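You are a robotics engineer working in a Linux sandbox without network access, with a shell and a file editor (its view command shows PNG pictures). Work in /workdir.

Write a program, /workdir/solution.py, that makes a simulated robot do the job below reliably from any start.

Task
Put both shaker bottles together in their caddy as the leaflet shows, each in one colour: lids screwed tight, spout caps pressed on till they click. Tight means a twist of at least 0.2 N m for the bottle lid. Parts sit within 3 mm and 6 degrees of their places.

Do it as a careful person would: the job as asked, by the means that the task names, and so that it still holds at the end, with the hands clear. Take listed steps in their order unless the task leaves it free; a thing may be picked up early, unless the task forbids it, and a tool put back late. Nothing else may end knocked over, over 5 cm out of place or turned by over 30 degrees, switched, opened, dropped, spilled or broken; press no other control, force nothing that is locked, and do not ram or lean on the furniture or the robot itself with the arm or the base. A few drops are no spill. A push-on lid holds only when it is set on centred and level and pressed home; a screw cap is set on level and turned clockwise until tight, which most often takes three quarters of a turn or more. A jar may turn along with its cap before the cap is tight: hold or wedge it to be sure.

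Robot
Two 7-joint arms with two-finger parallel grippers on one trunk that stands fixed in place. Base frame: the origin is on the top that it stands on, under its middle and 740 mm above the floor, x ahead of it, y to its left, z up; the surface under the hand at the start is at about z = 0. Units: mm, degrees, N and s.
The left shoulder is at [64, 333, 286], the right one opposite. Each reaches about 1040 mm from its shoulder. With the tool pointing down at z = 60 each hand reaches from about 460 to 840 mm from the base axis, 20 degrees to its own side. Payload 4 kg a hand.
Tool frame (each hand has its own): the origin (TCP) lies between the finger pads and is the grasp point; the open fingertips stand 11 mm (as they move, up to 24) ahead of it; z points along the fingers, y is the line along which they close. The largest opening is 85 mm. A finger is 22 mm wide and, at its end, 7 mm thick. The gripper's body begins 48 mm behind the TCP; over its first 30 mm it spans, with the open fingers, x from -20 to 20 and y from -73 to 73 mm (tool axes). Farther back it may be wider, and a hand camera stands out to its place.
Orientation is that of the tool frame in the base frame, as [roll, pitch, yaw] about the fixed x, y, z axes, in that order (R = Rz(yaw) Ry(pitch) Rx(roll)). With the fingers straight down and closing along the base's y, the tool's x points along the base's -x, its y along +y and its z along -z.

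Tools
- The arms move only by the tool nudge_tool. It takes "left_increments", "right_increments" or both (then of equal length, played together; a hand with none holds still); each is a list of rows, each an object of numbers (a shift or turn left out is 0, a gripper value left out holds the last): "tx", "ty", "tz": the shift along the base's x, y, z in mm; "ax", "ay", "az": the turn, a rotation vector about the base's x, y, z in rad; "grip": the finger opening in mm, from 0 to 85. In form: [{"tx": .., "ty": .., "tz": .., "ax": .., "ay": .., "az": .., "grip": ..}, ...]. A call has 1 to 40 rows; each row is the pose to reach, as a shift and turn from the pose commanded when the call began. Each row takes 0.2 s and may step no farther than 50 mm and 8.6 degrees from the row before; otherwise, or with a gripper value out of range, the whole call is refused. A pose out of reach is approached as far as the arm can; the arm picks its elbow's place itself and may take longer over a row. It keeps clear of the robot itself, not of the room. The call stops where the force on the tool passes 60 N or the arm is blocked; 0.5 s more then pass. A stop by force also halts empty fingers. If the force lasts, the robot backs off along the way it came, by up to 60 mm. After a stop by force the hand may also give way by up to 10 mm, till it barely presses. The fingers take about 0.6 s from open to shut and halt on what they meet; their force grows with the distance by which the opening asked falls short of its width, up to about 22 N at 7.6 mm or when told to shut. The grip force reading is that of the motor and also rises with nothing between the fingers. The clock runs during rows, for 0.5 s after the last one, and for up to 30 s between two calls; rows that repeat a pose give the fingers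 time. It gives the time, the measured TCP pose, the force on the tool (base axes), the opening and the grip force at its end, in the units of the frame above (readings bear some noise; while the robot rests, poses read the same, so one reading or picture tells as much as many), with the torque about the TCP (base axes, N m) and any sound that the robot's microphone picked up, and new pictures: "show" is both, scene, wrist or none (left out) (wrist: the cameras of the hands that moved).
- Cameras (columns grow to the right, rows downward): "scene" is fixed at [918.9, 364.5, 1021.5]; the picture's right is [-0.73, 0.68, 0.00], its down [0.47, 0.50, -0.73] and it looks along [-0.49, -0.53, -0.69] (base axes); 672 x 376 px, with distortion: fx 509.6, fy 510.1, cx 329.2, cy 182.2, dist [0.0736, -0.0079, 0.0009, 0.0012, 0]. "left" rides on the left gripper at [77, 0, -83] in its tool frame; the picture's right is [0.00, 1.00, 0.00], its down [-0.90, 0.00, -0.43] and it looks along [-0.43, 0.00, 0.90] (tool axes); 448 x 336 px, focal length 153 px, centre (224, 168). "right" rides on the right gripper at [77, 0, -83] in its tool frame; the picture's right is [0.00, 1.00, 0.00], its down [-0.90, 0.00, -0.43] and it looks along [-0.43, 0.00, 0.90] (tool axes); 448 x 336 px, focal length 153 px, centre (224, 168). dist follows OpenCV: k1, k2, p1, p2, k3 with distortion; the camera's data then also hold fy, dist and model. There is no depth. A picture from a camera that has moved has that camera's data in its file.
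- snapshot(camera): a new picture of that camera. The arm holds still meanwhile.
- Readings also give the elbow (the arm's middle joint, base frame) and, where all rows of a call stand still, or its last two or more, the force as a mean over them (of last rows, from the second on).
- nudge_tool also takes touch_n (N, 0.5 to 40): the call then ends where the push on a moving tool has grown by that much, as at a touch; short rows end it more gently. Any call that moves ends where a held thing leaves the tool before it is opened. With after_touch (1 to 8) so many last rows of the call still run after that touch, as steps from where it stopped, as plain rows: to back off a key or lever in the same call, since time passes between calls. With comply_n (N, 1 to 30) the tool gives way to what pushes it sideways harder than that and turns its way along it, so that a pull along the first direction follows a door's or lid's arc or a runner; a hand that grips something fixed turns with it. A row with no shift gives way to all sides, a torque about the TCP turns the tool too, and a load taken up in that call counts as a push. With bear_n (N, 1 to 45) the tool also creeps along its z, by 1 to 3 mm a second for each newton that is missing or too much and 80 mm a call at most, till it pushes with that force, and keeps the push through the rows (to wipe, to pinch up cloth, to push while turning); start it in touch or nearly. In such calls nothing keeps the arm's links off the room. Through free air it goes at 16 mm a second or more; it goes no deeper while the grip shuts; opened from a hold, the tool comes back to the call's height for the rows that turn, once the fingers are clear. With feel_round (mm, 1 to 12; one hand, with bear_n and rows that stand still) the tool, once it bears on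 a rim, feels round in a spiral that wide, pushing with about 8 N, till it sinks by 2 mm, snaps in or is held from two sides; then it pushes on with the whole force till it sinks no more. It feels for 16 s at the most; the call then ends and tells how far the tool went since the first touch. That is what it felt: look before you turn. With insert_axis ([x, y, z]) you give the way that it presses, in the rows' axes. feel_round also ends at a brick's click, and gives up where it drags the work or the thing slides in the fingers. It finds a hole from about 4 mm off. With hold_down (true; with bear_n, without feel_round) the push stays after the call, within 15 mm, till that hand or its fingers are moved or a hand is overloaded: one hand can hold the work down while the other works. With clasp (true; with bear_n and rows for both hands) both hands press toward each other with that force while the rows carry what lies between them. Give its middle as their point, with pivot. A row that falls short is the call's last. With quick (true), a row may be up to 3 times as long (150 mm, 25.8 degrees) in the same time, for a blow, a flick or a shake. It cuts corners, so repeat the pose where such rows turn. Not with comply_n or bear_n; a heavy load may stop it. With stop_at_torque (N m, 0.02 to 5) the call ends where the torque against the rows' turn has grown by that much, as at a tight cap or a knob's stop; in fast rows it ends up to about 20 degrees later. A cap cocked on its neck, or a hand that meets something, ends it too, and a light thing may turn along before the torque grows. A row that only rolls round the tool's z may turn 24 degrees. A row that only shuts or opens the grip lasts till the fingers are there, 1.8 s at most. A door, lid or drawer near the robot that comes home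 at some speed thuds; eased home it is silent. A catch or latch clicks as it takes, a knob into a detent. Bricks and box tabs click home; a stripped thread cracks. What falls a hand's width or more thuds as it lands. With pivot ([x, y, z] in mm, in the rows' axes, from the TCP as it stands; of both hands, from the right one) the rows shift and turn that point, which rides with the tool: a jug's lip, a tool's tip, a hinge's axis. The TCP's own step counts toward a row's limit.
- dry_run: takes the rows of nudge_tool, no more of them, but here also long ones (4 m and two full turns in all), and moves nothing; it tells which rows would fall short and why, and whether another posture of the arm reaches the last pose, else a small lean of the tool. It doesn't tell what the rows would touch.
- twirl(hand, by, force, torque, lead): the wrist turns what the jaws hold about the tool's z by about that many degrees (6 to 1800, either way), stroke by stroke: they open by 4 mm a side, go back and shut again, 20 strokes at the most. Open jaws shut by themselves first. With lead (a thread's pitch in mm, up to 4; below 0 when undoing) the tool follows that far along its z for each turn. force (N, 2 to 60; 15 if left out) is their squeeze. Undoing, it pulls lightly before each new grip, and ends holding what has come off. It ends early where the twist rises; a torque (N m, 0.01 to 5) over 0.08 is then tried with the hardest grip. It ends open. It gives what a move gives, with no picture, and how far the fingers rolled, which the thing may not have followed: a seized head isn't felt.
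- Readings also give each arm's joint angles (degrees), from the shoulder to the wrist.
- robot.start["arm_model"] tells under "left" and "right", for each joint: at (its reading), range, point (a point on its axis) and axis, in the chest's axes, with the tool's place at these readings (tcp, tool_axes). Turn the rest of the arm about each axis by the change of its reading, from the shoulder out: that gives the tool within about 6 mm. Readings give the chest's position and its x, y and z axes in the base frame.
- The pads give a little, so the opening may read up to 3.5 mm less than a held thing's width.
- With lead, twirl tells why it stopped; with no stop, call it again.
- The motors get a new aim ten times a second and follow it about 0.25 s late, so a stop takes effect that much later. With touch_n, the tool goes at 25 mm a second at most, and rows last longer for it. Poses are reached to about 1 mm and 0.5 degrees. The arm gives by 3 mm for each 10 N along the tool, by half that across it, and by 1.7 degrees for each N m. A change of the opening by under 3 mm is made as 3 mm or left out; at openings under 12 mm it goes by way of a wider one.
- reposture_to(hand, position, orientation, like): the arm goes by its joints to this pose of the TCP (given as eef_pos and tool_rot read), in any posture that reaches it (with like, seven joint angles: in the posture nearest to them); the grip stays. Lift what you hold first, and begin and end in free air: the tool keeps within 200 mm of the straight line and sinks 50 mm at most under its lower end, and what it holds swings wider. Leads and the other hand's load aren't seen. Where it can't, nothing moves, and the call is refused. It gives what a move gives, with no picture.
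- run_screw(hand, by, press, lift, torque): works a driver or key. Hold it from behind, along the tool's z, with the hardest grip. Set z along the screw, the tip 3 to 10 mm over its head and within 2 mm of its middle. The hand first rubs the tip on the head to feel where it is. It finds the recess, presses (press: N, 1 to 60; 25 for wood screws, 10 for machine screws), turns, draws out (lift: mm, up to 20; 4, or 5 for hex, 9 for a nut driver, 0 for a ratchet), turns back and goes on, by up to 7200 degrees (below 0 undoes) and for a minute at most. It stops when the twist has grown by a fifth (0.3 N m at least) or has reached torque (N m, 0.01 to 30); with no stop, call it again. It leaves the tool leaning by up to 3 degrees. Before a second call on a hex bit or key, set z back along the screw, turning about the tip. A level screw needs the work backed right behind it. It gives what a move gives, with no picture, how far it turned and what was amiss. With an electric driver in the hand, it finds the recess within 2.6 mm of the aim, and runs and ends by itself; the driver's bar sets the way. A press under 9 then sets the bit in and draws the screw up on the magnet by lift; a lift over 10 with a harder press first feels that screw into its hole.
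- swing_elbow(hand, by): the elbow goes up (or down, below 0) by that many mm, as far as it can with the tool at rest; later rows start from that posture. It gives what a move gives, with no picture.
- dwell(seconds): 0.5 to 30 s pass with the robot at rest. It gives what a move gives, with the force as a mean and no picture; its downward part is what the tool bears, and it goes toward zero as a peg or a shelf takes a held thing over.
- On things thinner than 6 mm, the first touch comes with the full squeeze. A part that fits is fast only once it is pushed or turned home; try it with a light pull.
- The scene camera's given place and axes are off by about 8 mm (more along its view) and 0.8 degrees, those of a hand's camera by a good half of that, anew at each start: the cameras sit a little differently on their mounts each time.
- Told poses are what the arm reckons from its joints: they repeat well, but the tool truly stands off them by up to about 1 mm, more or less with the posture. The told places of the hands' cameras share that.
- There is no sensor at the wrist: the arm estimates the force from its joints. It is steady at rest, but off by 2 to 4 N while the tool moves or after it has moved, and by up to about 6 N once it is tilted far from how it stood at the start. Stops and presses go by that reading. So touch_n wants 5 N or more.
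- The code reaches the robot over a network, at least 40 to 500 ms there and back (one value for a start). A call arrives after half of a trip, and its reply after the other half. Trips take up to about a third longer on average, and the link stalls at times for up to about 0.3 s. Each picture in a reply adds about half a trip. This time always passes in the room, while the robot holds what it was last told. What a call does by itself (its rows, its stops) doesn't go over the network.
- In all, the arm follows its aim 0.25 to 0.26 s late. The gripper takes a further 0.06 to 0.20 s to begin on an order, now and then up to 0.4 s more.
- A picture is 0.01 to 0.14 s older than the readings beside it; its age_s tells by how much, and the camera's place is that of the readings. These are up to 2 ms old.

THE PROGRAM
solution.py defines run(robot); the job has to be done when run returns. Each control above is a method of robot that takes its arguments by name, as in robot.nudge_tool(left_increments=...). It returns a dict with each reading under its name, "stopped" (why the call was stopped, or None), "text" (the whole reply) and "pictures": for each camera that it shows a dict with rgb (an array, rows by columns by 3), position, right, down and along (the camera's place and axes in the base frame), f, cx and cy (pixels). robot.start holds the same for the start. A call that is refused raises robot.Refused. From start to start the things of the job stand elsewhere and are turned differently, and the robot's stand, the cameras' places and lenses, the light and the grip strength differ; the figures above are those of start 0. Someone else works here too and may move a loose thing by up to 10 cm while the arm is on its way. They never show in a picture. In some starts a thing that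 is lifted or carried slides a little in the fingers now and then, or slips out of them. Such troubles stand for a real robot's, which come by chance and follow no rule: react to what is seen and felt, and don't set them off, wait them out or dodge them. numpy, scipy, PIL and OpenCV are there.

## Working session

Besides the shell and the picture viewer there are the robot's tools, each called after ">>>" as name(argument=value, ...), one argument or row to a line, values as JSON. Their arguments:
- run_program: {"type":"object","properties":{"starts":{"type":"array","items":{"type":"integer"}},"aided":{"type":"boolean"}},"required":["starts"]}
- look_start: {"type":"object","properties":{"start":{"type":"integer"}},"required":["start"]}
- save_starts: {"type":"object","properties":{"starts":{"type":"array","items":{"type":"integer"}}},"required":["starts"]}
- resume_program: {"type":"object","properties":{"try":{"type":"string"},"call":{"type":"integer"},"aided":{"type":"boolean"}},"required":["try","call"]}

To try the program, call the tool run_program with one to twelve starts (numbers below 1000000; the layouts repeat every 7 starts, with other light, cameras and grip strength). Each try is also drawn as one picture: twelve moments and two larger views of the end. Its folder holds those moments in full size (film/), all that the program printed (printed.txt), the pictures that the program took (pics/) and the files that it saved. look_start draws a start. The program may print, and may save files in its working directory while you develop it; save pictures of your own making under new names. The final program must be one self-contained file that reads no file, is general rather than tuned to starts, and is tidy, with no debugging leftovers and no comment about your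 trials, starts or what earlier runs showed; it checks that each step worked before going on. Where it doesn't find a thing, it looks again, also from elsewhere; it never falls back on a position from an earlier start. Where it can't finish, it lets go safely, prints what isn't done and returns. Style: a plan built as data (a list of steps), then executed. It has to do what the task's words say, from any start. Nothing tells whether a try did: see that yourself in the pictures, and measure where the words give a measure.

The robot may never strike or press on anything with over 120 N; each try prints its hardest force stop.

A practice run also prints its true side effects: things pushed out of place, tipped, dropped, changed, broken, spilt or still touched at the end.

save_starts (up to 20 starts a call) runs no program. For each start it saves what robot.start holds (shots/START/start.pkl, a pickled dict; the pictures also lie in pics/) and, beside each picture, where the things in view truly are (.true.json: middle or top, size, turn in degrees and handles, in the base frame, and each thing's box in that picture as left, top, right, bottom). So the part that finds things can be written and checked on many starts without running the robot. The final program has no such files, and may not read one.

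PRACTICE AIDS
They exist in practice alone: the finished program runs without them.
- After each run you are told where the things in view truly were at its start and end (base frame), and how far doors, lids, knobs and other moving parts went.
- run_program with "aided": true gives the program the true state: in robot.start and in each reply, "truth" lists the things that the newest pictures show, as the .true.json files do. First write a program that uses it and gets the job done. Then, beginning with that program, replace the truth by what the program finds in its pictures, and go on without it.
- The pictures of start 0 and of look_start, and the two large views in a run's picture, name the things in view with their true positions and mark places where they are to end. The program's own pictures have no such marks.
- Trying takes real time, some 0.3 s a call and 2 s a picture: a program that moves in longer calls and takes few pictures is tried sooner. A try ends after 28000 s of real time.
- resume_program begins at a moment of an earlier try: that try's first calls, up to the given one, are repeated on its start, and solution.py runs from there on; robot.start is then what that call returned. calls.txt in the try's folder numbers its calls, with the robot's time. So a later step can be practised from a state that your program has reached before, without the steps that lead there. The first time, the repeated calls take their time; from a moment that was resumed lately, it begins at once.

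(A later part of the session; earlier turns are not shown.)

```bash
cd /workdir && cat src/e_skills.py
```

```text
# ---------------------------------------------------------------- picking and placing

TILTS = (0, 8, -8, 15, -15, 22, -22, 30)
YAWS = range(-180, 180, 15)
VIEW_HEIGHT, HOLD_RISE = 65.0, 80.0


def grasp_place(part, foot, axes):
    """Where the TCP goes to hold the upright part with its foot here."""
    above, inset = {"bottle": (part.height - 44, 20), "ball": (6, 6), "grid": (12, 6)}.get(part.kind, (2.5, 6))
    ahead = axes[:, 2]
    tips = foot + (above + 11 * np.linalg.norm(ahead[:2])) * UP + inset * ahead * [1, 1, 0]
    return tips - reach_of_tips(part.width) * ahead


def fallen_grasp_place(part, height, axes):
    """Where the TCP goes to hold a fallen part at this height along its axis."""
    ahead = axes[:, 2]
    tips = part.foot + height * part.axis + 10 * ahead
    tips[2] = max(tips[2], TRAY_FLOOR + 3 + 11 * np.linalg.norm(ahead[:2]))
    return tips - reach_of_tips(part.width) * ahead


def upright_tilt(axis):
    """The tilt of the tool at which a part stands upright that has this axis in the fingers."""
    return np.degrees(np.arctan2(-axis[0], -axis[2]))


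def stances(hand, place_for, tilt, openings, rise, without, yaws=YAWS):
    """The usable ways to stand at a spot with this tilt: (cost, roll, posture, opening)."""
    found, cell, least = [], hand.cell, 0.5 if hand.load else 2.5
    rooms = [hand.room(opening, cell.rest(cell.other(hand)), without) for opening in openings]
    for yaw in yaws:
        axes = attitude(yaw, tilt)
        low = hand.arm.inverse(place_for(axes), axes)
        if low.slack() < least or (high := low.shifted(rise * UP)).slack() < least:
            continue
        roll, slack = wrap(yaw - hand.arm.outward(low.place)), min(low.slack(), high.slack())
        column = low, replace(low, place=low.place + 20 * UP)
        for opening, room in zip(openings, rooms):
            near, far = min(map(room, column)), room(high)
            if near > least / 2 and far > 6 + least:
                cost = abs(roll) / 12 + 1.5 * max(8 - slack, 0) + 2 * max(5 - near, 0) + max(15 - far, 0)
                found.append((cost + (openings[0] - opening) / 2 + cell.variation(), roll, low, opening))
    return found


def seat_stances(hand, part, place_for, tilt):
    world = hand.cell.world
    return stances(hand, place_for, tilt, (part.width + 10,), ENTRY_DEPTH[part.kind] + VIEW_HEIGHT,
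                   [part, world.support(part), *world.stack(part.colour)])


def openings_for(part):
    return min(part.width + 22, 85), part.width + 10


def grasps(cell, part):
    """Ways to take an upright part that also serve at its seat: (cost, hand, posture, opening)."""
    least = np.inf
    for higher, tilt, hand in product((0, 7), TILTS, cell.hands):
        foot, seat = part.foot + higher * UP, cell.world.seat(part) + higher * UP
        puts = 6 * higher + abs(tilt) < least and seat_stances(hand, part, partial(grasp_place, part, seat), tilt)
        picks = puts and stances(hand, partial(grasp_place, part, foot), tilt, openings_for(part), 110, [part])
        for cost, roll, posture, opening in picks or ():
            cost += 6 * higher + abs(tilt) + min(put[0] + abs(roll - put[1]) / 6 for put in puts)
            least = min(least, cost)
            yield cost, hand, posture, opening


def righting_grasps(cell, part):
    """Ways to take a fallen part across its axis so that the wrist can turn it upright."""
    yaws = bearing(part.axis) + np.array([0, 180]) if abs(part.axis[2]) < 0.97 else YAWS
    heights = {"bottle": (part.height - 32, part.height / 2, 22), "grid": (2,)}.get(part.kind, (8,))
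    for height, tilt, hand in product(heights, range(-64, 45, 9), cell.hands):
        place_for = partial(fallen_grasp_place, part, height)
        for cost, _, posture, opening in stances(hand, place_for, tilt, openings_for(part), 90, [], yaws):
            cost += abs(tilt) / 4 + abs(upright_tilt(part.axis @ posture.axes) + 15) + heights[0] - height
            yield cost, hand, posture, opening


def cheapest(ways, aim):
    """The way that costs least, without its cost."""
    if not ways:
        raise Trouble(f"no way to {aim}")
    return min(ways, key=lambda way: way[0])[1:]


def stays(cell, hand, thing, within):
    """Look at the thing, and for it if it has gone; tells whether it is about where it was thought to be."""
    before = np.array([thing.foot, thing.top])
    if cell.eyes.look(hand, thing, cell.eyes.view(hand)):
        return np.linalg.norm([thing.foot, thing.top] - before, axis=1).max() < within
    if thing.fitted or not cell.eyes.search(thing):
        raise Trouble(f"the {thing} is not to be seen")
    return False


def fetch(cell, part):
    """Take the part; returns the hand that holds it."""
    for _ in range(6):
        ways = list((grasps if part.upright else righting_grasps)(cell, part))
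        part.disturbed |= not ways
        hand, pick, opening = cheapest(ways, f"take the {part}")
        tips = pick.place[2] - reach_of_tips(opening) - 11 * abs(pick.axes[2, 0])
        offset, clear = pick.place - part.foot, (max(item[-1] for item in part.blocks()) + 8 - tips) * UP
        cell.use(hand).grip(opening)
        hand.travel(pick.shifted(clear + 55 * UP))
        if not stays(cell, hand, part, 8):
            continue
        hand.move(part.foot + offset + clear, pick.axes, step=12)
        if not stays(cell, hand, part, 4):
            continue
        hand.move(part.foot + offset + clear, pick.axes, within=0.8)
        if hand.feel(part.foot + offset - hand.place, force=6) > 2 or abs(hand.grip(0) - part.width + 1) > 3.5:
            part.disturbed = True
            hand.grip(opening)
            hand.rise(clear[2] + 20)
            raise Trouble(f"the fingers did not get hold of the {part}")
        hand.load = part, (part.foot - hand.place) @ hand.axes * [1, 0, 1], unit(part.axis @ hand.axes * [1, 0, 1])
        return hand
    raise Trouble(f"the {part} does not stay where it was seen")


def resting_tilts(part, axis):
    """The tool's tilts at which to set the part down, the best first; one that would topple is laid flat."""
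    upright = upright_tilt(axis)
    tilts = list(dict.fromkeys(np.clip(upright, [-85, -75, -66, -55, -40, -20], [50, 42, 35, 28, 20, 10])))
    if lean := {"bottle": 16, "cap": 35}.get(part.kind):
        return [tilt for tilt in tilts if abs(tilt - upright) < lean] + [upright - np.copysign(90, upright)]
    return tilts


def resting_place(cell, hand):
    """A free spot for the held part, and the posture that has it just over that spot."""
    part, foot, axis = hand.load
    points = np.vstack(part.pieces) @ frame_of(axis).T + foot

    def place_for(spot, axes):
        return spot - np.r_[(axes @ points.mean(axis=0))[:2], (points @ axes[2]).min() - 4]

    yaws = yaw_and_tilt(hand.axes)[0] + np.arange(0, 360, 30)
    for tilt, spot in product(resting_tilts(part, axis), cell.world.free_spots(part)):
        if found := stances(hand, partial(place_for, spot), tilt, (part.width + 12,), 60, [part], yaws):
            return spot, cheapest(found, f"set the {part} down")[1]
    raise Trouble(f"no room to set the {part} down")


def set_down(cell, hand):
    part, (spot, put) = hand.load[0], resting_place(cell, hand)
    cell.use(hand).travel(put.shifted(40 * UP))
    hand.feel(-50 * UP, force=5)
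    hand.release(12)
    part.foot, part.frame, part.disturbed = spot, np.eye(3), True
    hand.rise(60, step=10)


def stand_back(hand, place, axes, distances):
    """Go to the place, but as far back from it as there is room, which brings the camera over it."""
    room, back = hand.room(hand.opening), -heading(yaw_and_tilt(axes)[0])
    goals = [hand.arm.inverse(place + distance * back, axes) for distance in distances]
    hand.travel(next((goal for goal in goals if goal.slack() > 2 and room(goal) > 8), goals[-1]))


def hover(cell, hand):
    """Bring the held part over its seat and measure both there; returns the tool's yaw."""
    world, part = cell.world, hand.load[0]
    for _ in range(4):
        seat, (_, foot, axis) = world.seat(part), hand.load
        now = wrap(yaw_and_tilt(hand.axes)[0] - hand.arm.outward(hand.place))
        puts = seat_stances(hand, part, lambda axes: seat - axes @ foot, upright_tilt(axis))
        put, = cheapest([(cost + abs(roll - now) / 6, put) for cost, roll, put, _ in puts], f"place the {part}")
        cell.use(hand)
        stand_back(hand, put.place + (ENTRY_DEPTH[part.kind] + VIEW_HEIGHT) * UP, put.axes, (30, 15, 0))
        if stays(cell, hand, world.support(part), 8) and np.linalg.norm(world.seat(part) - seat) < 8:
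            return yaw_and_tilt(put.axes)[0]
    raise Trouble(f"the {world.support(part)} does not stay where it was seen")


def lower(cell, hand, yaw, spread):
    """Lower the held part to its seat, trying this far round about if it meets the rim; tells whether it went in."""
    part, foot, axis = hand.load
    axes, depth, beyond = attitude(yaw, upright_tilt(axis)), ENTRY_DEPTH[part.kind], 4 if part.kind == "ball" else 9
    aim, level = cell.world.seat(part) - axes @ foot, hand.place[2]
    offsets = [spread * heading(angle + 30 * spread) for angle in range(0, 360, 60) if spread]
    hand.move(np.r_[aim[:2], level], axes)
    for place in aim + np.array([np.zeros(3), *offsets]):
        hand.move(place + (depth + 7) * UP, axes, step=15, within=0.6)
        short = hand.feel(place - beyond * UP - hand.place) - beyond
        note("lower", part, place - aim, "short", round(short, 1))
        if short < max(min(depth / 2, 9), 3.5):
            return True
        hand.rise(5)
    hand.rise(level - hand.place[2])
    return False


def insert(cell, hand):
    """Carry the held part to its seat, let it go there and see that it sits."""
    world, part = cell.world, hand.load[0]
    cell.heard = ""
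    if not any(lower(cell, hand, hover(cell, hand), spread) for spread in (0, 1.3, 2.6)):
        raise Trouble(f"the {part} does not go into its place")
    hand.release(6 if part.kind in ("ball", "grid") else 12)
    world.set_in(part)
    hand.rise(85 if part.kind == "bottle" else 55)
    hand.grip(85)
    check_seated(cell, hand, part)


def check_seated(cell, hand, part):
    """Look at the part in its seat, if need be from above; if it does not show, make sure that it lies nowhere else."""
    stand_back(hand, hand.place, hand.axes, (60, 40, 20, 0))
    views = chain([cell.eyes.view(hand)], cell.eyes.views_of(hand, part.middle))
    if not any(cell.eyes.look(hand, part, view) for view in views):
        part.fitted = False
        if cell.eyes.search(part):
            raise Trouble(f"the {part} is not in its place")
        cell.world.set_in(part)


def install(cell, part):
    """Fetch a part and set it into its place; one that has fallen over is first stood up."""
    for _ in range(5):
        if part.fitted:
            return
        if part.disturbed and not cell.eyes.search(part):
            raise Trouble(f"the {part} is not to be seen")
        hand = fetch(cell, part)
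        (insert if part.upright else set_down)(cell, hand)
    raise Trouble(f"the {part} does not stand up")


# ---------------------------------------------------------------- screwing and pressing

def turning_ways(hand, lid, room):
    """The ways to swing the seated lid to and fro: (distance, merit, spheres, yaw, tilt, posture above)."""
    opening, foot = lid.width + 12, hand.cell.world.seat(lid) - LID_TRAVEL * UP
    for tilt in (0, 8, -8, 15, -15, 22, -22, 29, -29):
        ring = []
        for yaw in range(0, 360, 10):
            low = hand.arm.inverse(grasp_place(lid, foot, attitude(yaw, tilt)), attitude(yaw, tilt))
            ring.append((low, room(low.hand(opening)) if low.slack() > 2 else 0))
        for index in range(36):
            sweep, distances = zip(*[ring[(index + step) % 36] for step in range(-2, 3)])
            if min(distances) < 4 or np.ptp([posture.joints[6] for posture in sweep]) > 150:
                continue
            above = sweep[-1].shifted(60 * UP)
            slack = min(posture.slack() for posture in (*sweep, above))
            if slack > 2:
                swept = [(item.hand(opening), item.links()) for item in sweep[::2]]
                body = [np.vstack(spheres) for spheres in zip(*swept)]
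                stretch = max(50 - min(posture.joints[3] for posture in sweep), 0)
                yield min(distances), min(slack, 9) / 3 - abs(tilt) / 5 - stretch / 3, body, 10 * index, tilt, above


def holding_ways(hand, bottle, room):
    """The ways to hold the bottle from the side: (distance, merit, spheres, posture)."""
    stack = np.array([block(bottle.foot, bottle.top[2] + 16, bottle.radius + 1)])
    for yaw, tilt, drop, swivel in product(range(0, 360, 10), (-85, -78, -70, 58), (48, 40), range(-60, 61, 30)):
        axes = attitude(yaw, tilt)
        posture = hand.arm.inverse(bottle.top - drop * UP - 8 * axes[:, 2], axes, swivel)
        if posture.slack() < 4 or (above := posture.shifted(HOLD_RISE * UP)).slack() < 4:
            continue
        distance = min(room(np.vstack([item.hand(bottle.width + 22), item.links()[:9]])) for item in (posture, above))
        if distance > 4 and clearance(posture.hand(bottle.width + 22), stack) > 4:
            merit = min(posture.slack(), above.slack(), 15) / 3 - abs(swivel) / 30
            yield distance, merit - hand.cell.variation(), (posture.hand(bottle.width), posture.links()), posture


def choose_screwing(cell, bottle, lid):
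    """The hand that holds the bottle, its posture, and the other hand's yaw, tilt and posture above the lid."""
    room, pairs = cell.world.room(cell.world.stack(bottle.colour)), []
    for holder in cell.hands:
        turns = list(turning_ways(cell.other(holder), lid, room))
        for hold, turning in product(holding_ways(holder, bottle, room) if turns else (), turns):
            links = gap(hold[2][1], turning[2][1])
            near = np.array([hold[0], turning[0], apart(hold[2], turning[2]), (links - 30) / 2])
            if near.min() > 4:
                pairs.append((hold[1] + turning[1] - (120 / near).sum(), holder, hold[3], *turning[3:]))
    for _, holder, hold, yaw, tilt, above in sorted(pairs, key=lambda pair: -pair[0])[:400]:
        turner, over = cell.other(holder), hold.shifted(HOLD_RISE * UP)
        if (route(cell.rest(turner), above, turner.room(lid.width + 12, hold), 40) and
                route(cell.rest(holder), over, holder.room(bottle.width + 22, cell.rest(turner)), 40)):
            return holder, hold, yaw, tilt, above
    raise Trouble(f"no room for two hands at the {bottle}")


def turn_tight(cell, holder, lid, yaw, tilt):
    """Turn the lid clockwise, stroke by stroke, until it is down and turns no further."""
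    turner, tight, heights, resisted = cell.other(holder), cell.world.seat(lid)[2] - LID_TRAVEL, [], 0
    for stroke in range(30):
        if (height := cell.eyes.height(holder, lid)) is not None:
            heights.append(height)
            lid.foot[2] = np.clip(np.mean(heights[-2:]), tight, tight + LID_TRAVEL)
        # Weak fingers slip on the tight lid before the wrist feels it: then it has to be seen to sink no more.
        still = stroke > 18 and len(heights) > 5 and np.mean(heights[-6:-3]) - np.mean(heights[-3:]) < 0.5
        if lid.foot[2] < tight + 0.6 * LID_TRAVEL and (resisted > 1 or still):
            return True
        attitudes = [attitude(yaw - angle, tilt) for angle in range(-20, 21, 5)]
        sweep = [(grasp_place(lid, lid.foot, axes), axes) for axes in attitudes]
        turner.move(*sweep[0], within=0.8)
        if abs(turner.grip(0) - lid.width + 1) > 4:
            raise Trouble(f"the fingers did not get hold of the {lid}")
        resisted += bool(turner.play(sweep[1:], stop_at_torque=0.75))
        done = wrap(yaw + 20 - yaw_and_tilt(turner.axes)[0])
        note("stroke", round(done), turner.reading("wrist_torque"), holder.reading("wrist_torque"), turner.reading("contact_force"))
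        turner.grip(lid.width + 12)
        turner.play(turner.line(*sweep[:max(round(done / 5), 1)][::-1], swing=8))
    return False


def screw(cell, lid):
    """Hold the bottle with one hand and turn the lid with the other until it is tight."""
    install(cell, lid)
    bottle = cell.world.support(lid)
    holder, hold, yaw, tilt, above = choose_screwing(cell, bottle, lid)
    note("screw", holder.side, yaw_and_tilt(hold.axes), hold.swivel, hold.place, "turner", yaw, tilt)
    turner, planned = cell.other(holder), bottle.foot.copy()
    cell.use(holder).grip(bottle.width + 22)
    holder.travel(hold.shifted(HOLD_RISE * UP))
    holder.move(hold.place + (bottle.foot - planned) + HOLD_RISE * UP, hold.axes, step=12, within=0.8)
    if holder.feel(-HOLD_RISE * UP, force=8, step=5) > 3 or abs(holder.grip(0) - bottle.width + 1) > 4:
        raise Trouble(f"the fingers did not get hold of the {bottle}")
    turner.grip(lid.width + 12)
    turner.travel(above)
    if not stays(cell, turner, lid, 8):
        raise Trouble(f"the {lid} has moved")
    turner.move(grasp_place(lid, lid.foot, above.axes) + 25 * UP, above.axes, step=12, within=0.7)
    if turner.feel(-25 * UP) > 2:
        raise Trouble(f"the fingers do not get round the {lid}")
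    tight = turn_tight(cell, holder, lid, yaw, tilt)
    turner.rise(25)
    turner.move(above.place, above.axes)
    holder.grip(bottle.width + 22)
    turner.park()
    holder.rise(HOLD_RISE, step=12)
    if not tight:
        lid.fitted = lid.foot[2] < cell.world.seat(lid)[2] - LID_TRAVEL / 3
        raise Trouble(f"the {lid} does not screw down")
    lid.foot[2] = cell.world.seat(lid)[2] - LID_TRAVEL


def press(cell, cap):
    """Press the cap on with the closed fingertips until it clicks."""
    def place_for(axes):
        edge = 9 * axes[:, 0] * -np.sign(round(axes[2, 0], 2))
        return cap.top - reach_of_tips(0) * axes[:, 2] - edge

    install(cell, cap)
    ways = [(cost + abs(tilt) + 8 * hand.parked, hand, posture) for hand, tilt in product(cell.hands, TILTS)
            for cost, _, posture, _ in stances(hand, place_for, tilt, (0,), 50, [cap])]
    hand, posture = cheapest(ways, f"press the {cap}")
    cell.use(hand).travel(posture.shifted(50 * UP))
    hand.grip(0)
    hand.move(place_for(posture.axes) + 8 * UP, posture.axes, step=10, within=0.7)
    touched = hand.feel(-14 * UP) > 0.5
    for force in (20, 32, 45) if touched else ():
        hand.play([(hand.place, hand.axes)] * 8, bear_n=force)
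        note("press", force, hand.place, hand.reading("contact_force"), cell.heard)
        if "snap" in cell.heard:
            break
    hand.rise(55)
    hand.grip(85)
    check_seated(cell, hand, cap)
    if "snap" not in cell.heard:
        raise Trouble(f"the {cap} has not clicked")


# ---------------------------------------------------------------- the job

def survey(cell):
    cell.eyes.survey()


def withdraw(cell):
    for hand in cell.hands:
        hand.park()


def let_go(cell):
    """Set down what is held, open the fingers and take the hands clear, the upper one first if it can."""
    for hand in 2 * sorted(cell.hands, key=lambda hand: -hand.place[2]):
        with suppress(Trouble, cell.robot.Refused):
            if hand.load:
                set_down(cell, hand)
            elif hand.place[2] < 180 and cell.world.room()(hand.posture.hand(hand.opening)) < 10:
                hand.grip(hand.opening + 14)
                if hand.room(85, without=cell.world.parts.values())(hand.posture.shifted(HOLD_RISE * UP)) > -5:
                    hand.feel(HOLD_RISE * UP, force=12, step=5)
            hand.park()


# The leaflet's steps in their order; within a step either colour may go first.
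PLAN = [
    ("find all parts", survey, None),
    ("stand the bottles in the caddy", install, "bottle"),
    ("put a mixing ball into each bottle", install, "ball"),
    ("set the strainer grids in", install, "grid"),
    ("screw the lids tight", screw, "lid"),
    ("press the spout caps on", press, "cap"),
    ("take the hands away", withdraw, None),
]


def carry_out(cell, skill, kind):
    """Do one step of the plan, starting afresh after a mishap; returns the parts for which it is not done."""
    pending = [[cell.world.parts[kind, colour]] for colour in BOTTLE_RADIUS] if kind else [[]]
    cell.failures = 0
    while pending and cell.failures < 6:
        try:
            checkpoint(cell, skill, pending[0])
            skill(cell, *pending[0])
            pending, cell.failures = pending[1:], 0
        except (Trouble, cell.robot.Refused) as trouble:
            print(f"Mishap: {trouble}")
            note("TROUBLE", trouble)
            let_go(cell)
            cell.failures += 1
            if cell.failures % 2 == 0:
                pending.reverse()
    return pending


def run(robot):
    cell = Cell(robot)
    for index, (_, skill, kind) in enumerate(PLAN):
        if pending := carry_out(cell, skill, kind):
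            parts = "".join(f" ({part})" for parts in pending for part in parts)
            print("Not done: " + "; ".join([PLAN[index][0] + parts, *(step[0] for step in PLAN[index + 1:])]))
            return
    print("Both shakers stand assembled in the caddy.")
```

```bash
cd /workdir && cat src/a_base.py src/b_world.py
```

```text
"""Put two shaker bottles together in their caddy. Lengths in mm, angles in degrees."""
from contextlib import suppress
from copy import copy
from dataclasses import dataclass, replace
from functools import lru_cache, partial
from itertools import chain, product

import cv2
import numpy as np
from scipy.spatial import ConvexHull
from scipy.spatial.distance import cdist
from scipy.spatial.transform import Rotation

UP = np.array([0.0, 0.0, 1.0])
SIDES = ("left", "right")


class Trouble(Exception):
    """A step did not work out; it may be tried again."""


# ---------------------------------------------------------------- geometry

def wrap(angle):
    return (angle + 180) % 360 - 180


def unit(vector):
    return vector / max(np.linalg.norm(vector), 1e-9)


def heading(angle):
    return np.array([np.cos(np.radians(angle)), np.sin(np.radians(angle)), 0.0])


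def bearing(vector):
    return np.degrees(np.arctan2(vector[1], vector[0]))


def turn(axis, angle):
    return cv2.Rodrigues(np.radians(angle) * np.asarray(axis, float))[0]


def rotvec(matrix):
    return Rotation.from_matrix(matrix).as_rotvec()


def frame_of(axis):
    """Axes whose third one is the given direction."""
    first = unit(np.cross([0, 1, 0] if abs(axis[1]) < 0.9 else [1, 0, 0], axis))
    return np.c_[first, np.cross(axis, first), axis]


def attitude(yaw, tilt=0.0):
    """Tool axes with level jaws: the camera lies toward yaw, and the wrist leans that way by tilt."""
    return turn(UP, yaw) @ turn([0, 1, 0], tilt) @ np.diag([1.0, -1.0, -1.0])


def yaw_and_tilt(axes):
    yaw = bearing(axes[:, 1]) + 90
    return yaw, np.degrees(np.arctan2(-axes[:, 2] @ heading(yaw), -axes[2, 2]))


def reach_of_tips(opening):
    """How far the fingertips stand ahead of the TCP."""
    return 24 - 13 * (opening / 85) ** 2.4


@lru_cache(maxsize=None)
def hand_spheres(opening):
    """The hand as rows of (x, y, z, radius) in tool axes."""
    tip, half = reach_of_tips(opening), opening / 2
    finger = [(x, half + 4, tip - back, 4) for x in (-7, 0, 7) for back in (4, 13, 22, 31)]
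    for x in (-9, 9):
        finger += [(x, half + 10, tip - 44, 10), (x, half + 22, tip - 48, 10),
                   (x, half / 2 + 40, tip / 2 - 61, 11), (x, 57, -75, 12), (x, half / 2 + 9, tip / 2 - 58, 10)]
    finger += [(0, 22, -68, 20), (-42, 12, -94, 17), (-42, 12, -106, 17), (52, 30, -154, 22)]
    middle = [(0, 0, -68, 20), (83, 0, -95, 22), (55, 0, -105, 15), (52, 0, -154, 22), (0, 0, -270, 48)]
    middle += [(0, 0, z, 42) for z in range(-120, -250, -30)]
    return np.array(finger + [(x, -y, z, r) for x, y, z, r in finger] + middle, float)


def gap(spheres, others):
    """The least distance between two sets of spheres."""
    return (cdist(spheres[:, :3], others[:, :3]) - spheres[:, 3:] - others[:, 3]).min()


class Arm:
    """Kinematics of one arm: a ball shoulder, an elbow and a ball wrist."""

    def __init__(self, start, side):
        model, chest = start["arm_model"][side], np.array(start["chest axes"], float)
        self.side, self.sign = side, 1 if side == "right" else -1
        self.zero, self.limits = np.array(model["at"]), np.array(model["range"])
        self.points = np.array(model["point"]) @ chest + start["chest position"]
        self.axes = np.array([unit(axis) for axis in np.array(model["axis"]) @ chest])
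        self.tcp = np.array(model["tcp"]) @ chest + start["chest position"]
        self.tool = (np.array(model["tool_axes"]) @ chest).T
        self.shoulder = np.r_[self.points[0, :2], self.points[1, 2]]
        pivots = np.vstack([self.points[1::2], self.tcp])
        self.upper, self.fore, self.hand = np.linalg.norm(np.diff(pivots, axis=0), axis=1)

    def forward(self, joints):
        """The posture that these joint angles give."""
        axes, shift, places = np.eye(3), np.zeros(3), []
        for point, axis, angle in zip(self.points, self.axes, joints - self.zero):
            places.append(axes @ point + shift)
            axes = axes @ turn(axis, angle)
            shift = places[-1] - axes @ point
        along, upper = unit(places[5] - self.shoulder), places[3] - self.shoulder
        swivel = np.degrees(np.arctan2(upper @ np.cross(UP, along), upper @ (UP - along[2] * along)))
        return Posture(self, axes @ self.tcp + shift, axes @ self.tool, np.array(joints), places[3], swivel)

    def inverse(self, place, axes, swivel=0.0, flip=False):
        """The posture for a tool pose, with the elbow swivelled from its highest place."""
        rough = self.forward(self.ideal(place, axes, swivel, flip))
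        joints = self.ideal(2 * place - rough.place, axes, swivel, flip) if rough.slack() > -15 else rough.joints
        return Posture(self, np.array(place, float), axes, joints, rough.elbow, swivel)

    def ideal(self, place, axes, swivel, flip):
        """Joint angles of an arm without the small offsets between its links."""
        line = place - self.hand * axes[:, 2] - self.shoulder
        span, along = np.linalg.norm(line), unit(line)
        bend = np.degrees(np.arccos(np.clip(
            (span ** 2 - self.upper ** 2 - self.fore ** 2) / (2 * self.upper * self.fore), -1, 1)))
        aside = turn(along, -swivel) @ unit(UP - along[2] * along)
        run = np.clip((span ** 2 + self.upper ** 2 - self.fore ** 2) / (2 * span * self.upper), -1, 1)
        upper, hinge = run * along + np.sqrt(1 - run ** 2) * aside, np.cross(aside, along)
        frame = np.c_[np.cross(hinge, upper), hinge, upper]
        wrist = (frame @ turn([0, 1, 0], bend)).T @ axes * [-1, -1, 1]
        joints = np.r_[self.euler(frame), bend, self.euler(wrist)]
        if abs(joints[2]) > 90:
            joints[:3] = wrap(joints[0] + 180), -joints[1], wrap(joints[2] + 180)
        if flip:
            joints[4:] = wrap(joints[4] + 180), -joints[5], wrap(joints[6] + 180)
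        joints[::2] *= self.sign * np.array([1, -1, -1, -1])
        return joints

    @staticmethod
    def euler(m):
        return np.degrees([np.arctan2(m[1, 2], m[0, 2]), np.arccos(np.clip(m[2, 2], -1, 1)),
                           np.arctan2(m[2, 1], -m[2, 0])])

    def column(self):
        return np.array([[*self.shoulder[:2], height, 50] for height in range(25, 300, 50)])

    def outward(self, place):
        return bearing(place - self.shoulder)


@dataclass
class Posture:
    arm: Arm
    place: np.ndarray
    axes: np.ndarray
    joints: np.ndarray
    elbow: np.ndarray
    swivel: float

    def shifted(self, shift):
        return self.arm.inverse(self.place + shift, self.axes, self.swivel, self.joints[5] < 0)

    def slack(self):
        """Degrees left to the nearest joint limit, or to a stretched elbow or wrist."""
        low, high = self.arm.limits.T
        return min((self.joints - low).min(), (high - self.joints).min(),
                   self.joints[3] - 20, abs(self.joints[5]) - 15)

    def hand(self, opening):
        spheres = hand_spheres(round(opening)).copy()
        spheres[:, :3] = spheres[:, :3] @ self.axes.T + self.place
        return spheres

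    def links(self):
        wrist = self.place - self.arm.hand * self.axes[:, 2]
        line = np.vstack([np.linspace(wrist, self.elbow, 7), np.linspace(self.elbow, self.arm.shoulder, 9)[1:]])
        return np.c_[line, [54] + [48] * 5 + [70] * 9]


def apart(first, second):
    """The least distance between two arms, each given as the spheres of its hand and of its links."""
    return min(gap(np.vstack(first), second[0]), gap(first[0], second[1]), gap(first[1], second[1]) - 30)


def block(middle, top, radius=0.0, half=(0.0, 0.0), yaw=0.0):
    """An upright box with rounded corners that stands on the table."""
    return np.r_[middle[:2], heading(yaw)[:2], half, radius, top]


def clearance(spheres, blocks):
    """The least distance from spheres to the blocks."""
    x, y, cos, sin, length, width, radius, top = blocks.T
    dx, dy = spheres[:, :1] - x, spheres[:, 1:2] - y
    a, b = abs(dx * cos + dy * sin) - length, abs(dy * cos - dx * sin) - width
    side = np.hypot(a.clip(0), b.clip(0)) + np.maximum(a, b).clip(None, 0) - radius
    over = spheres[:, 2:3] - top
    return (np.hypot(side.clip(0), over.clip(0)) + np.maximum(side, over).clip(None, 0) - spheres[:, 3:]).min()


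# ---------------------------------------------------------------- the things

CADDY_HALF, CADDY_TOP, WELL_FLOOR = (95.0, 45.0), 34.0, 10.0
TRAY_FLOOR, TRAY_RIM = 4.0, 15.0
BOTTLE_RADIUS = {"yellow": 25.5, "teal": 29.0}
BOTTLE_HEIGHT = {"yellow": 96.0, "teal": 116.0}
WELL_OFFSET = {"yellow": 50.0, "teal": -50.0}
ENTRY_DEPTH = {"bottle": CADDY_TOP - WELL_FLOOR, "ball": 3.0, "grid": 14.0, "lid": 6.0, "cap": 8.0}
BOTTLE_FLOOR, LID_TRAVEL = 5.0, 6.0
TRAY_HALVES = {"bottle tray": (95.0, 120.0), "lid tray": (95.0, 135.0)}
RING = np.array([heading(angle) for angle in np.arange(0, 360, 7.5)])


def profile(kind, colour):
    """A part as convex sections, each a list of (radius, height above the foot)."""
    r, h = BOTTLE_RADIUS[colour], BOTTLE_HEIGHT[colour]
    return {
        "bottle": [[(r - 2, 0), (r - 0.3, 3), (r - 0.3, h - 15), (r - 3, h - 13)], [(r - 3, h - 13), (r - 2.7, h)]],
        "ball": [[(14 * np.sin(a), 14 - 14 * np.cos(a)) for a in np.linspace(0, np.pi, 17)]],
        "grid": [[(r - 8, 0), (r - 6, 1.5), (r - 6, 4.7)], [(5.5, 4), (5.5, 25)]],
        "lid": [[(r + 1, 0), (r + 1, 17), (11, 22)], [(11.5, 22), (11.5, 35)]],
        "cap": [[(15, 0), (15, 14), (13, 16)]],
    }[kind]


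def rings(kind, colour):
    """The round edges that show from above within its outline, each as (radius, height above the foot)."""
    r, h = BOTTLE_RADIUS[colour], BOTTLE_HEIGHT[colour]
    return {
        "bottle": [(r - 8, h - ENTRY_DEPTH["grid"])],
        "grid": [(r - 10, 4.0), (5.5, 25.0)],
        "lid": [(8.2, 35.0)],
    }.get(kind, [])


def lathe(section):
    return np.vstack([radius * RING + height * UP for radius, height in section])


def slab(half, top, corner=0.0):
    """The corners of a box that stands on the table, rounded as seen from above."""
    rim = np.sign(RING + 1e-6)[:, :2] * (np.array(half) - corner) + corner * RING[:, :2]
    return np.vstack([np.c_[rim, np.full(len(rim), height)] for height in (4, top)])


class Thing:
    """A rigid thing: convex pieces and flat hollows in its own axes, and where it stands."""
    colour, tone, hollows, height, buried = None, "grey", (), 0.0, -1.0
    fitted = disturbed = plain = False

    def __init__(self, name):
        self.name, self.foot, self.frame = name, None, np.eye(3)

    def __str__(self):
        return self.name

    def placed(self, points):
        return points @ self.frame.T + self.foot

    @property
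    def axis(self):
        return self.frame[:, 2]

    @property
    def yaw(self):
        return bearing(self.frame[:, 0])

    @property
    def top(self):
        return self.foot + self.height * self.axis

    @property
    def middle(self):
        return self.foot + self.height / 2 * self.axis


class Part(Thing):
    def __init__(self, kind, colour):
        super().__init__(f"ball for the {colour} bottle" if kind == "ball" else f"{colour} {kind}")
        self.kind, self.colour, self.tone = kind, colour, colour
        self.sections = [np.array(section, float) for section in profile(kind, colour)]
        self.pieces = [lathe(section) for section in self.sections]
        self.hollows = [lathe([ring]) for ring in rings(kind, colour)]
        self.radius, self.height = np.vstack(self.sections).max(axis=0)

    @property
    def width(self):
        """Its width between the fingers; an upright grid is taken by its knob."""
        return 2 * (self.sections[-1][0, 0] if self.kind == "grid" and self.upright else self.radius)

    @property
    def upright(self):
        return self.axis[2] > 0.97

    @property
    def plain(self):
        """Whether its colour does not set it off from what lies behind it."""
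        return self.kind == "ball" or self.fitted and self.kind in ("grid", "cap")

    @property
    def buried(self):
        """The height below which its outline is hidden in its seat."""
        return {"bottle": ENTRY_DEPTH["bottle"] + 2, "grid": 7}.get(self.kind, -1) if self.fitted else -1

    def rests(self):
        """The ways it can lie on a level floor, as (tilt, height of its middle)."""
        half = np.vstack(self.sections) - [0, self.height / 2]
        hull = ConvexHull(np.vstack([half, half * [-1, 1]]))
        return [(np.degrees(np.arctan2(abs(out), -up)), -offset)
                for ends, (out, up, offset) in zip(hull.simplices, hull.equations)
                if out > -0.01 and np.linalg.norm(np.subtract(*hull.points[ends])) > 12]

    def blocks(self):
        if self.upright:
            return [block(self.foot, self.foot[2] + top, radius)
                    for radius, top in (section.max(axis=0) for section in self.sections)]
        lean = np.linalg.norm(self.axis[:2])
        top = max(self.foot[2], self.top[2]) + self.radius * lean
        if lean < 0.7:
            return [block(self.middle, top, self.radius)]
        return [block(self.middle, top, 0, (self.height / 2, self.radius), bearing(self.axis))]


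class Caddy(Thing):
    kind, tone, half, height = "caddy", "dark", CADDY_HALF, CADDY_TOP
    pieces = [slab(CADDY_HALF, CADDY_TOP)]
    hollows = [lathe([(radius + 1, CADDY_TOP)]) + WELL_OFFSET[colour] * heading(0)
               for colour, radius in BOTTLE_RADIUS.items()]

    def well(self, colour):
        return self.placed(np.array([WELL_OFFSET[colour], 0, WELL_FLOOR]))

    def blocks(self):
        return [block(self.foot, self.height, 0, self.half, self.yaw)]


class Tray(Thing):
    kind, height = "tray", TRAY_RIM

    def __init__(self, name, half):
        super().__init__(name)
        self.half, self.pieces = np.array(half), [slab(half, TRAY_RIM, 18)]

    def holds(self, place, margin=0.0):
        return self.foot is not None and (abs((place - self.foot) @ self.frame)[:2] < self.half - margin).all()

    def blocks(self):
        (length, width), (along, across, _) = self.half - 3, self.frame.T
        return [block(self.foot + sign * offset, TRAY_RIM, 3, half, self.yaw) for sign in (-1, 1)
                for offset, half in ((length * along, (0, width)), (width * across, (length, 0)))]


class Fingertips(Thing):
    """The ends of the wide-open fingers, in tool axes."""
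    kind, buried = "fingertips", 1.0
    pieces = [np.array([(x * width, side * y, z) for x in (-1, 1) for y in (42.6, 49.9)
                        for width, z in ((10.3, 0), (10.3, 8.5), (8.5, 10.7))]) for side in (-1, 1)]

    def __init__(self, posture):
        super().__init__(self.kind)
        self.foot, self.frame = posture.place, posture.axes


def rectangle(middle, half, yaw):
    return np.array([middle[:2] + (a * half[0] * heading(yaw) + b * half[1] * heading(yaw + 90))[:2]
                     for a, b in ((1, 1), (-1, 1), (-1, -1), (1, -1))])


class World:
    """What is known of the table top, and how near the arms come to it."""

    def __init__(self, arms):
        self.parts = {(kind, colour): Part(kind, colour)
                      for kind in ("bottle", "ball", "grid", "lid", "cap") for colour in BOTTLE_RADIUS}
        self.caddy, self.trays = Caddy("caddy"), [Tray(*item) for item in TRAY_HALVES.items()]
        self.columns = {side: block(arm.shoulder, arm.shoulder[2] + 45, 56) for side, arm in arms.items()}
        self.mast = [block((10, 0), 115, 65), *(block((45 - top / 4, 0), top, 35) for top in range(250, 1000, 150))]
        shoulders = np.array([arm.shoulder[:2] for arm in arms.values()])
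        self.fence = np.array([shoulders.min(axis=0) - [280, 140], shoulders.max(axis=0) + [600, 140]])

    def widen(self, places, margin):
        """Note that no wall stands near these places; beyond the fence one may."""
        points = np.vstack([self.fence, *(place[:2] + side * margin for place in places for side in (-1, 1))])
        self.fence = np.array([points.min(axis=0), points.max(axis=0)])

    def within(self, spheres):
        """The least distance from spheres to the fence."""
        return (np.minimum(spheres[:, :2] - self.fence[0], self.fence[1] - spheres[:, :2]) - spheres[:, 3:]).min()

    def things(self):
        """All things whose place is known."""
        return [thing for thing in (self.caddy, *self.trays, *self.parts.values()) if thing.foot is not None]

    def stack(self, colour):
        """The bottle of this colour with what has been fitted to it."""
        return [part for part in self.parts.values() if part.colour == colour and part.fitted]

    def support(self, part):
        """The thing that the part goes into or onto."""
        if part.kind == "bottle":
            return self.caddy
        return self.parts["lid" if part.kind == "cap" else "bottle", part.colour]

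    def seat(self, part):
        """Where the part's foot belongs when the hand lets it go."""
        if part.kind == "bottle":
            return self.caddy.well(part.colour)
        return self.support(part).top - ENTRY_DEPTH[part.kind] * UP

    def set_in(self, part):
        """Note that the part has been let go at its seat."""
        part.foot, part.frame, part.fitted, part.disturbed = self.seat(part), np.eye(3), True, False
        if part.kind == "ball":
            part.foot[2] = WELL_FLOOR + BOTTLE_FLOOR
        elif part.kind == "grid":
            self.support(part).hollows = [part.hollows[0] + (part.foot[2] - WELL_FLOOR) * UP]

    def floor(self, place):
        return TRAY_FLOOR if any(tray.holds(place) for tray in self.trays) else 0.0

    def free_spots(self, part):
        """Spots on the trays with room for the part, the roomiest first, and the spot where it last was."""
        others = np.array([item for thing in self.things() if thing is not part for item in thing.blocks()])
        spots = [tray.placed(np.array([x, y, TRAY_FLOOR])) for tray in self.trays
                 for x, y in product(*(np.linspace(42 - half, half - 42, 5) for half in tray.half))]
        rated = [(clearance(np.r_[spot, part.radius][None], others), spot) for spot in spots]
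        spots = [spot for free, spot in sorted(rated, key=lambda item: -item[0]) if free > 8]
        return spots + [np.r_[part.middle[:2], self.floor(part.middle)]]

    def room(self, without=()):
        """A function that gives the least distance from spheres to anything but these parts."""
        blocks = [*self.mast, *self.columns.values()]
        floors = [block((0, 0), 0, 0, (3000, 3000))]
        floors += [block(tray.foot, TRAY_FLOOR, 0, tray.half, tray.yaw) for tray in self.trays if tray.foot is not None]
        strays = [thing for thing in self.things() if thing.colour and not (thing.fitted or self.floor(thing.middle))]
        corners = [rectangle(thing.middle, getattr(thing, "half", (70, 70)), thing.yaw)
                   for thing in self.things() if thing not in strays]
        blocks += [item for thing in self.things() if thing not in without for item in thing.blocks()]
        blocks, floors = np.array(blocks), np.array(floors)
        edges = ConvexHull(np.vstack(corners)).equations if corners else np.array([[0, 0, 1e3]])

        def distance(spheres):
            # Beyond the work area other things may stand, such as the leaflet: keep above a slope there.
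            beyond = (spheres[:, :2] @ edges[:, :2].T + edges[:, 2]).max(axis=1)
            for stray in strays:
                beyond = np.minimum(beyond, np.linalg.norm(spheres[:, :2] - stray.middle[:2], axis=1) - 90)
            slope = np.maximum(spheres[:, 2] - 270, (spheres[:, 2] - 2 * (beyond - 60)) / np.sqrt(5))
            floor = clearance(spheres, floors) + 3
            return min(clearance(spheres, blocks), floor, (slope - spheres[:, 3]).min(), self.within(spheres))
        return distance
```

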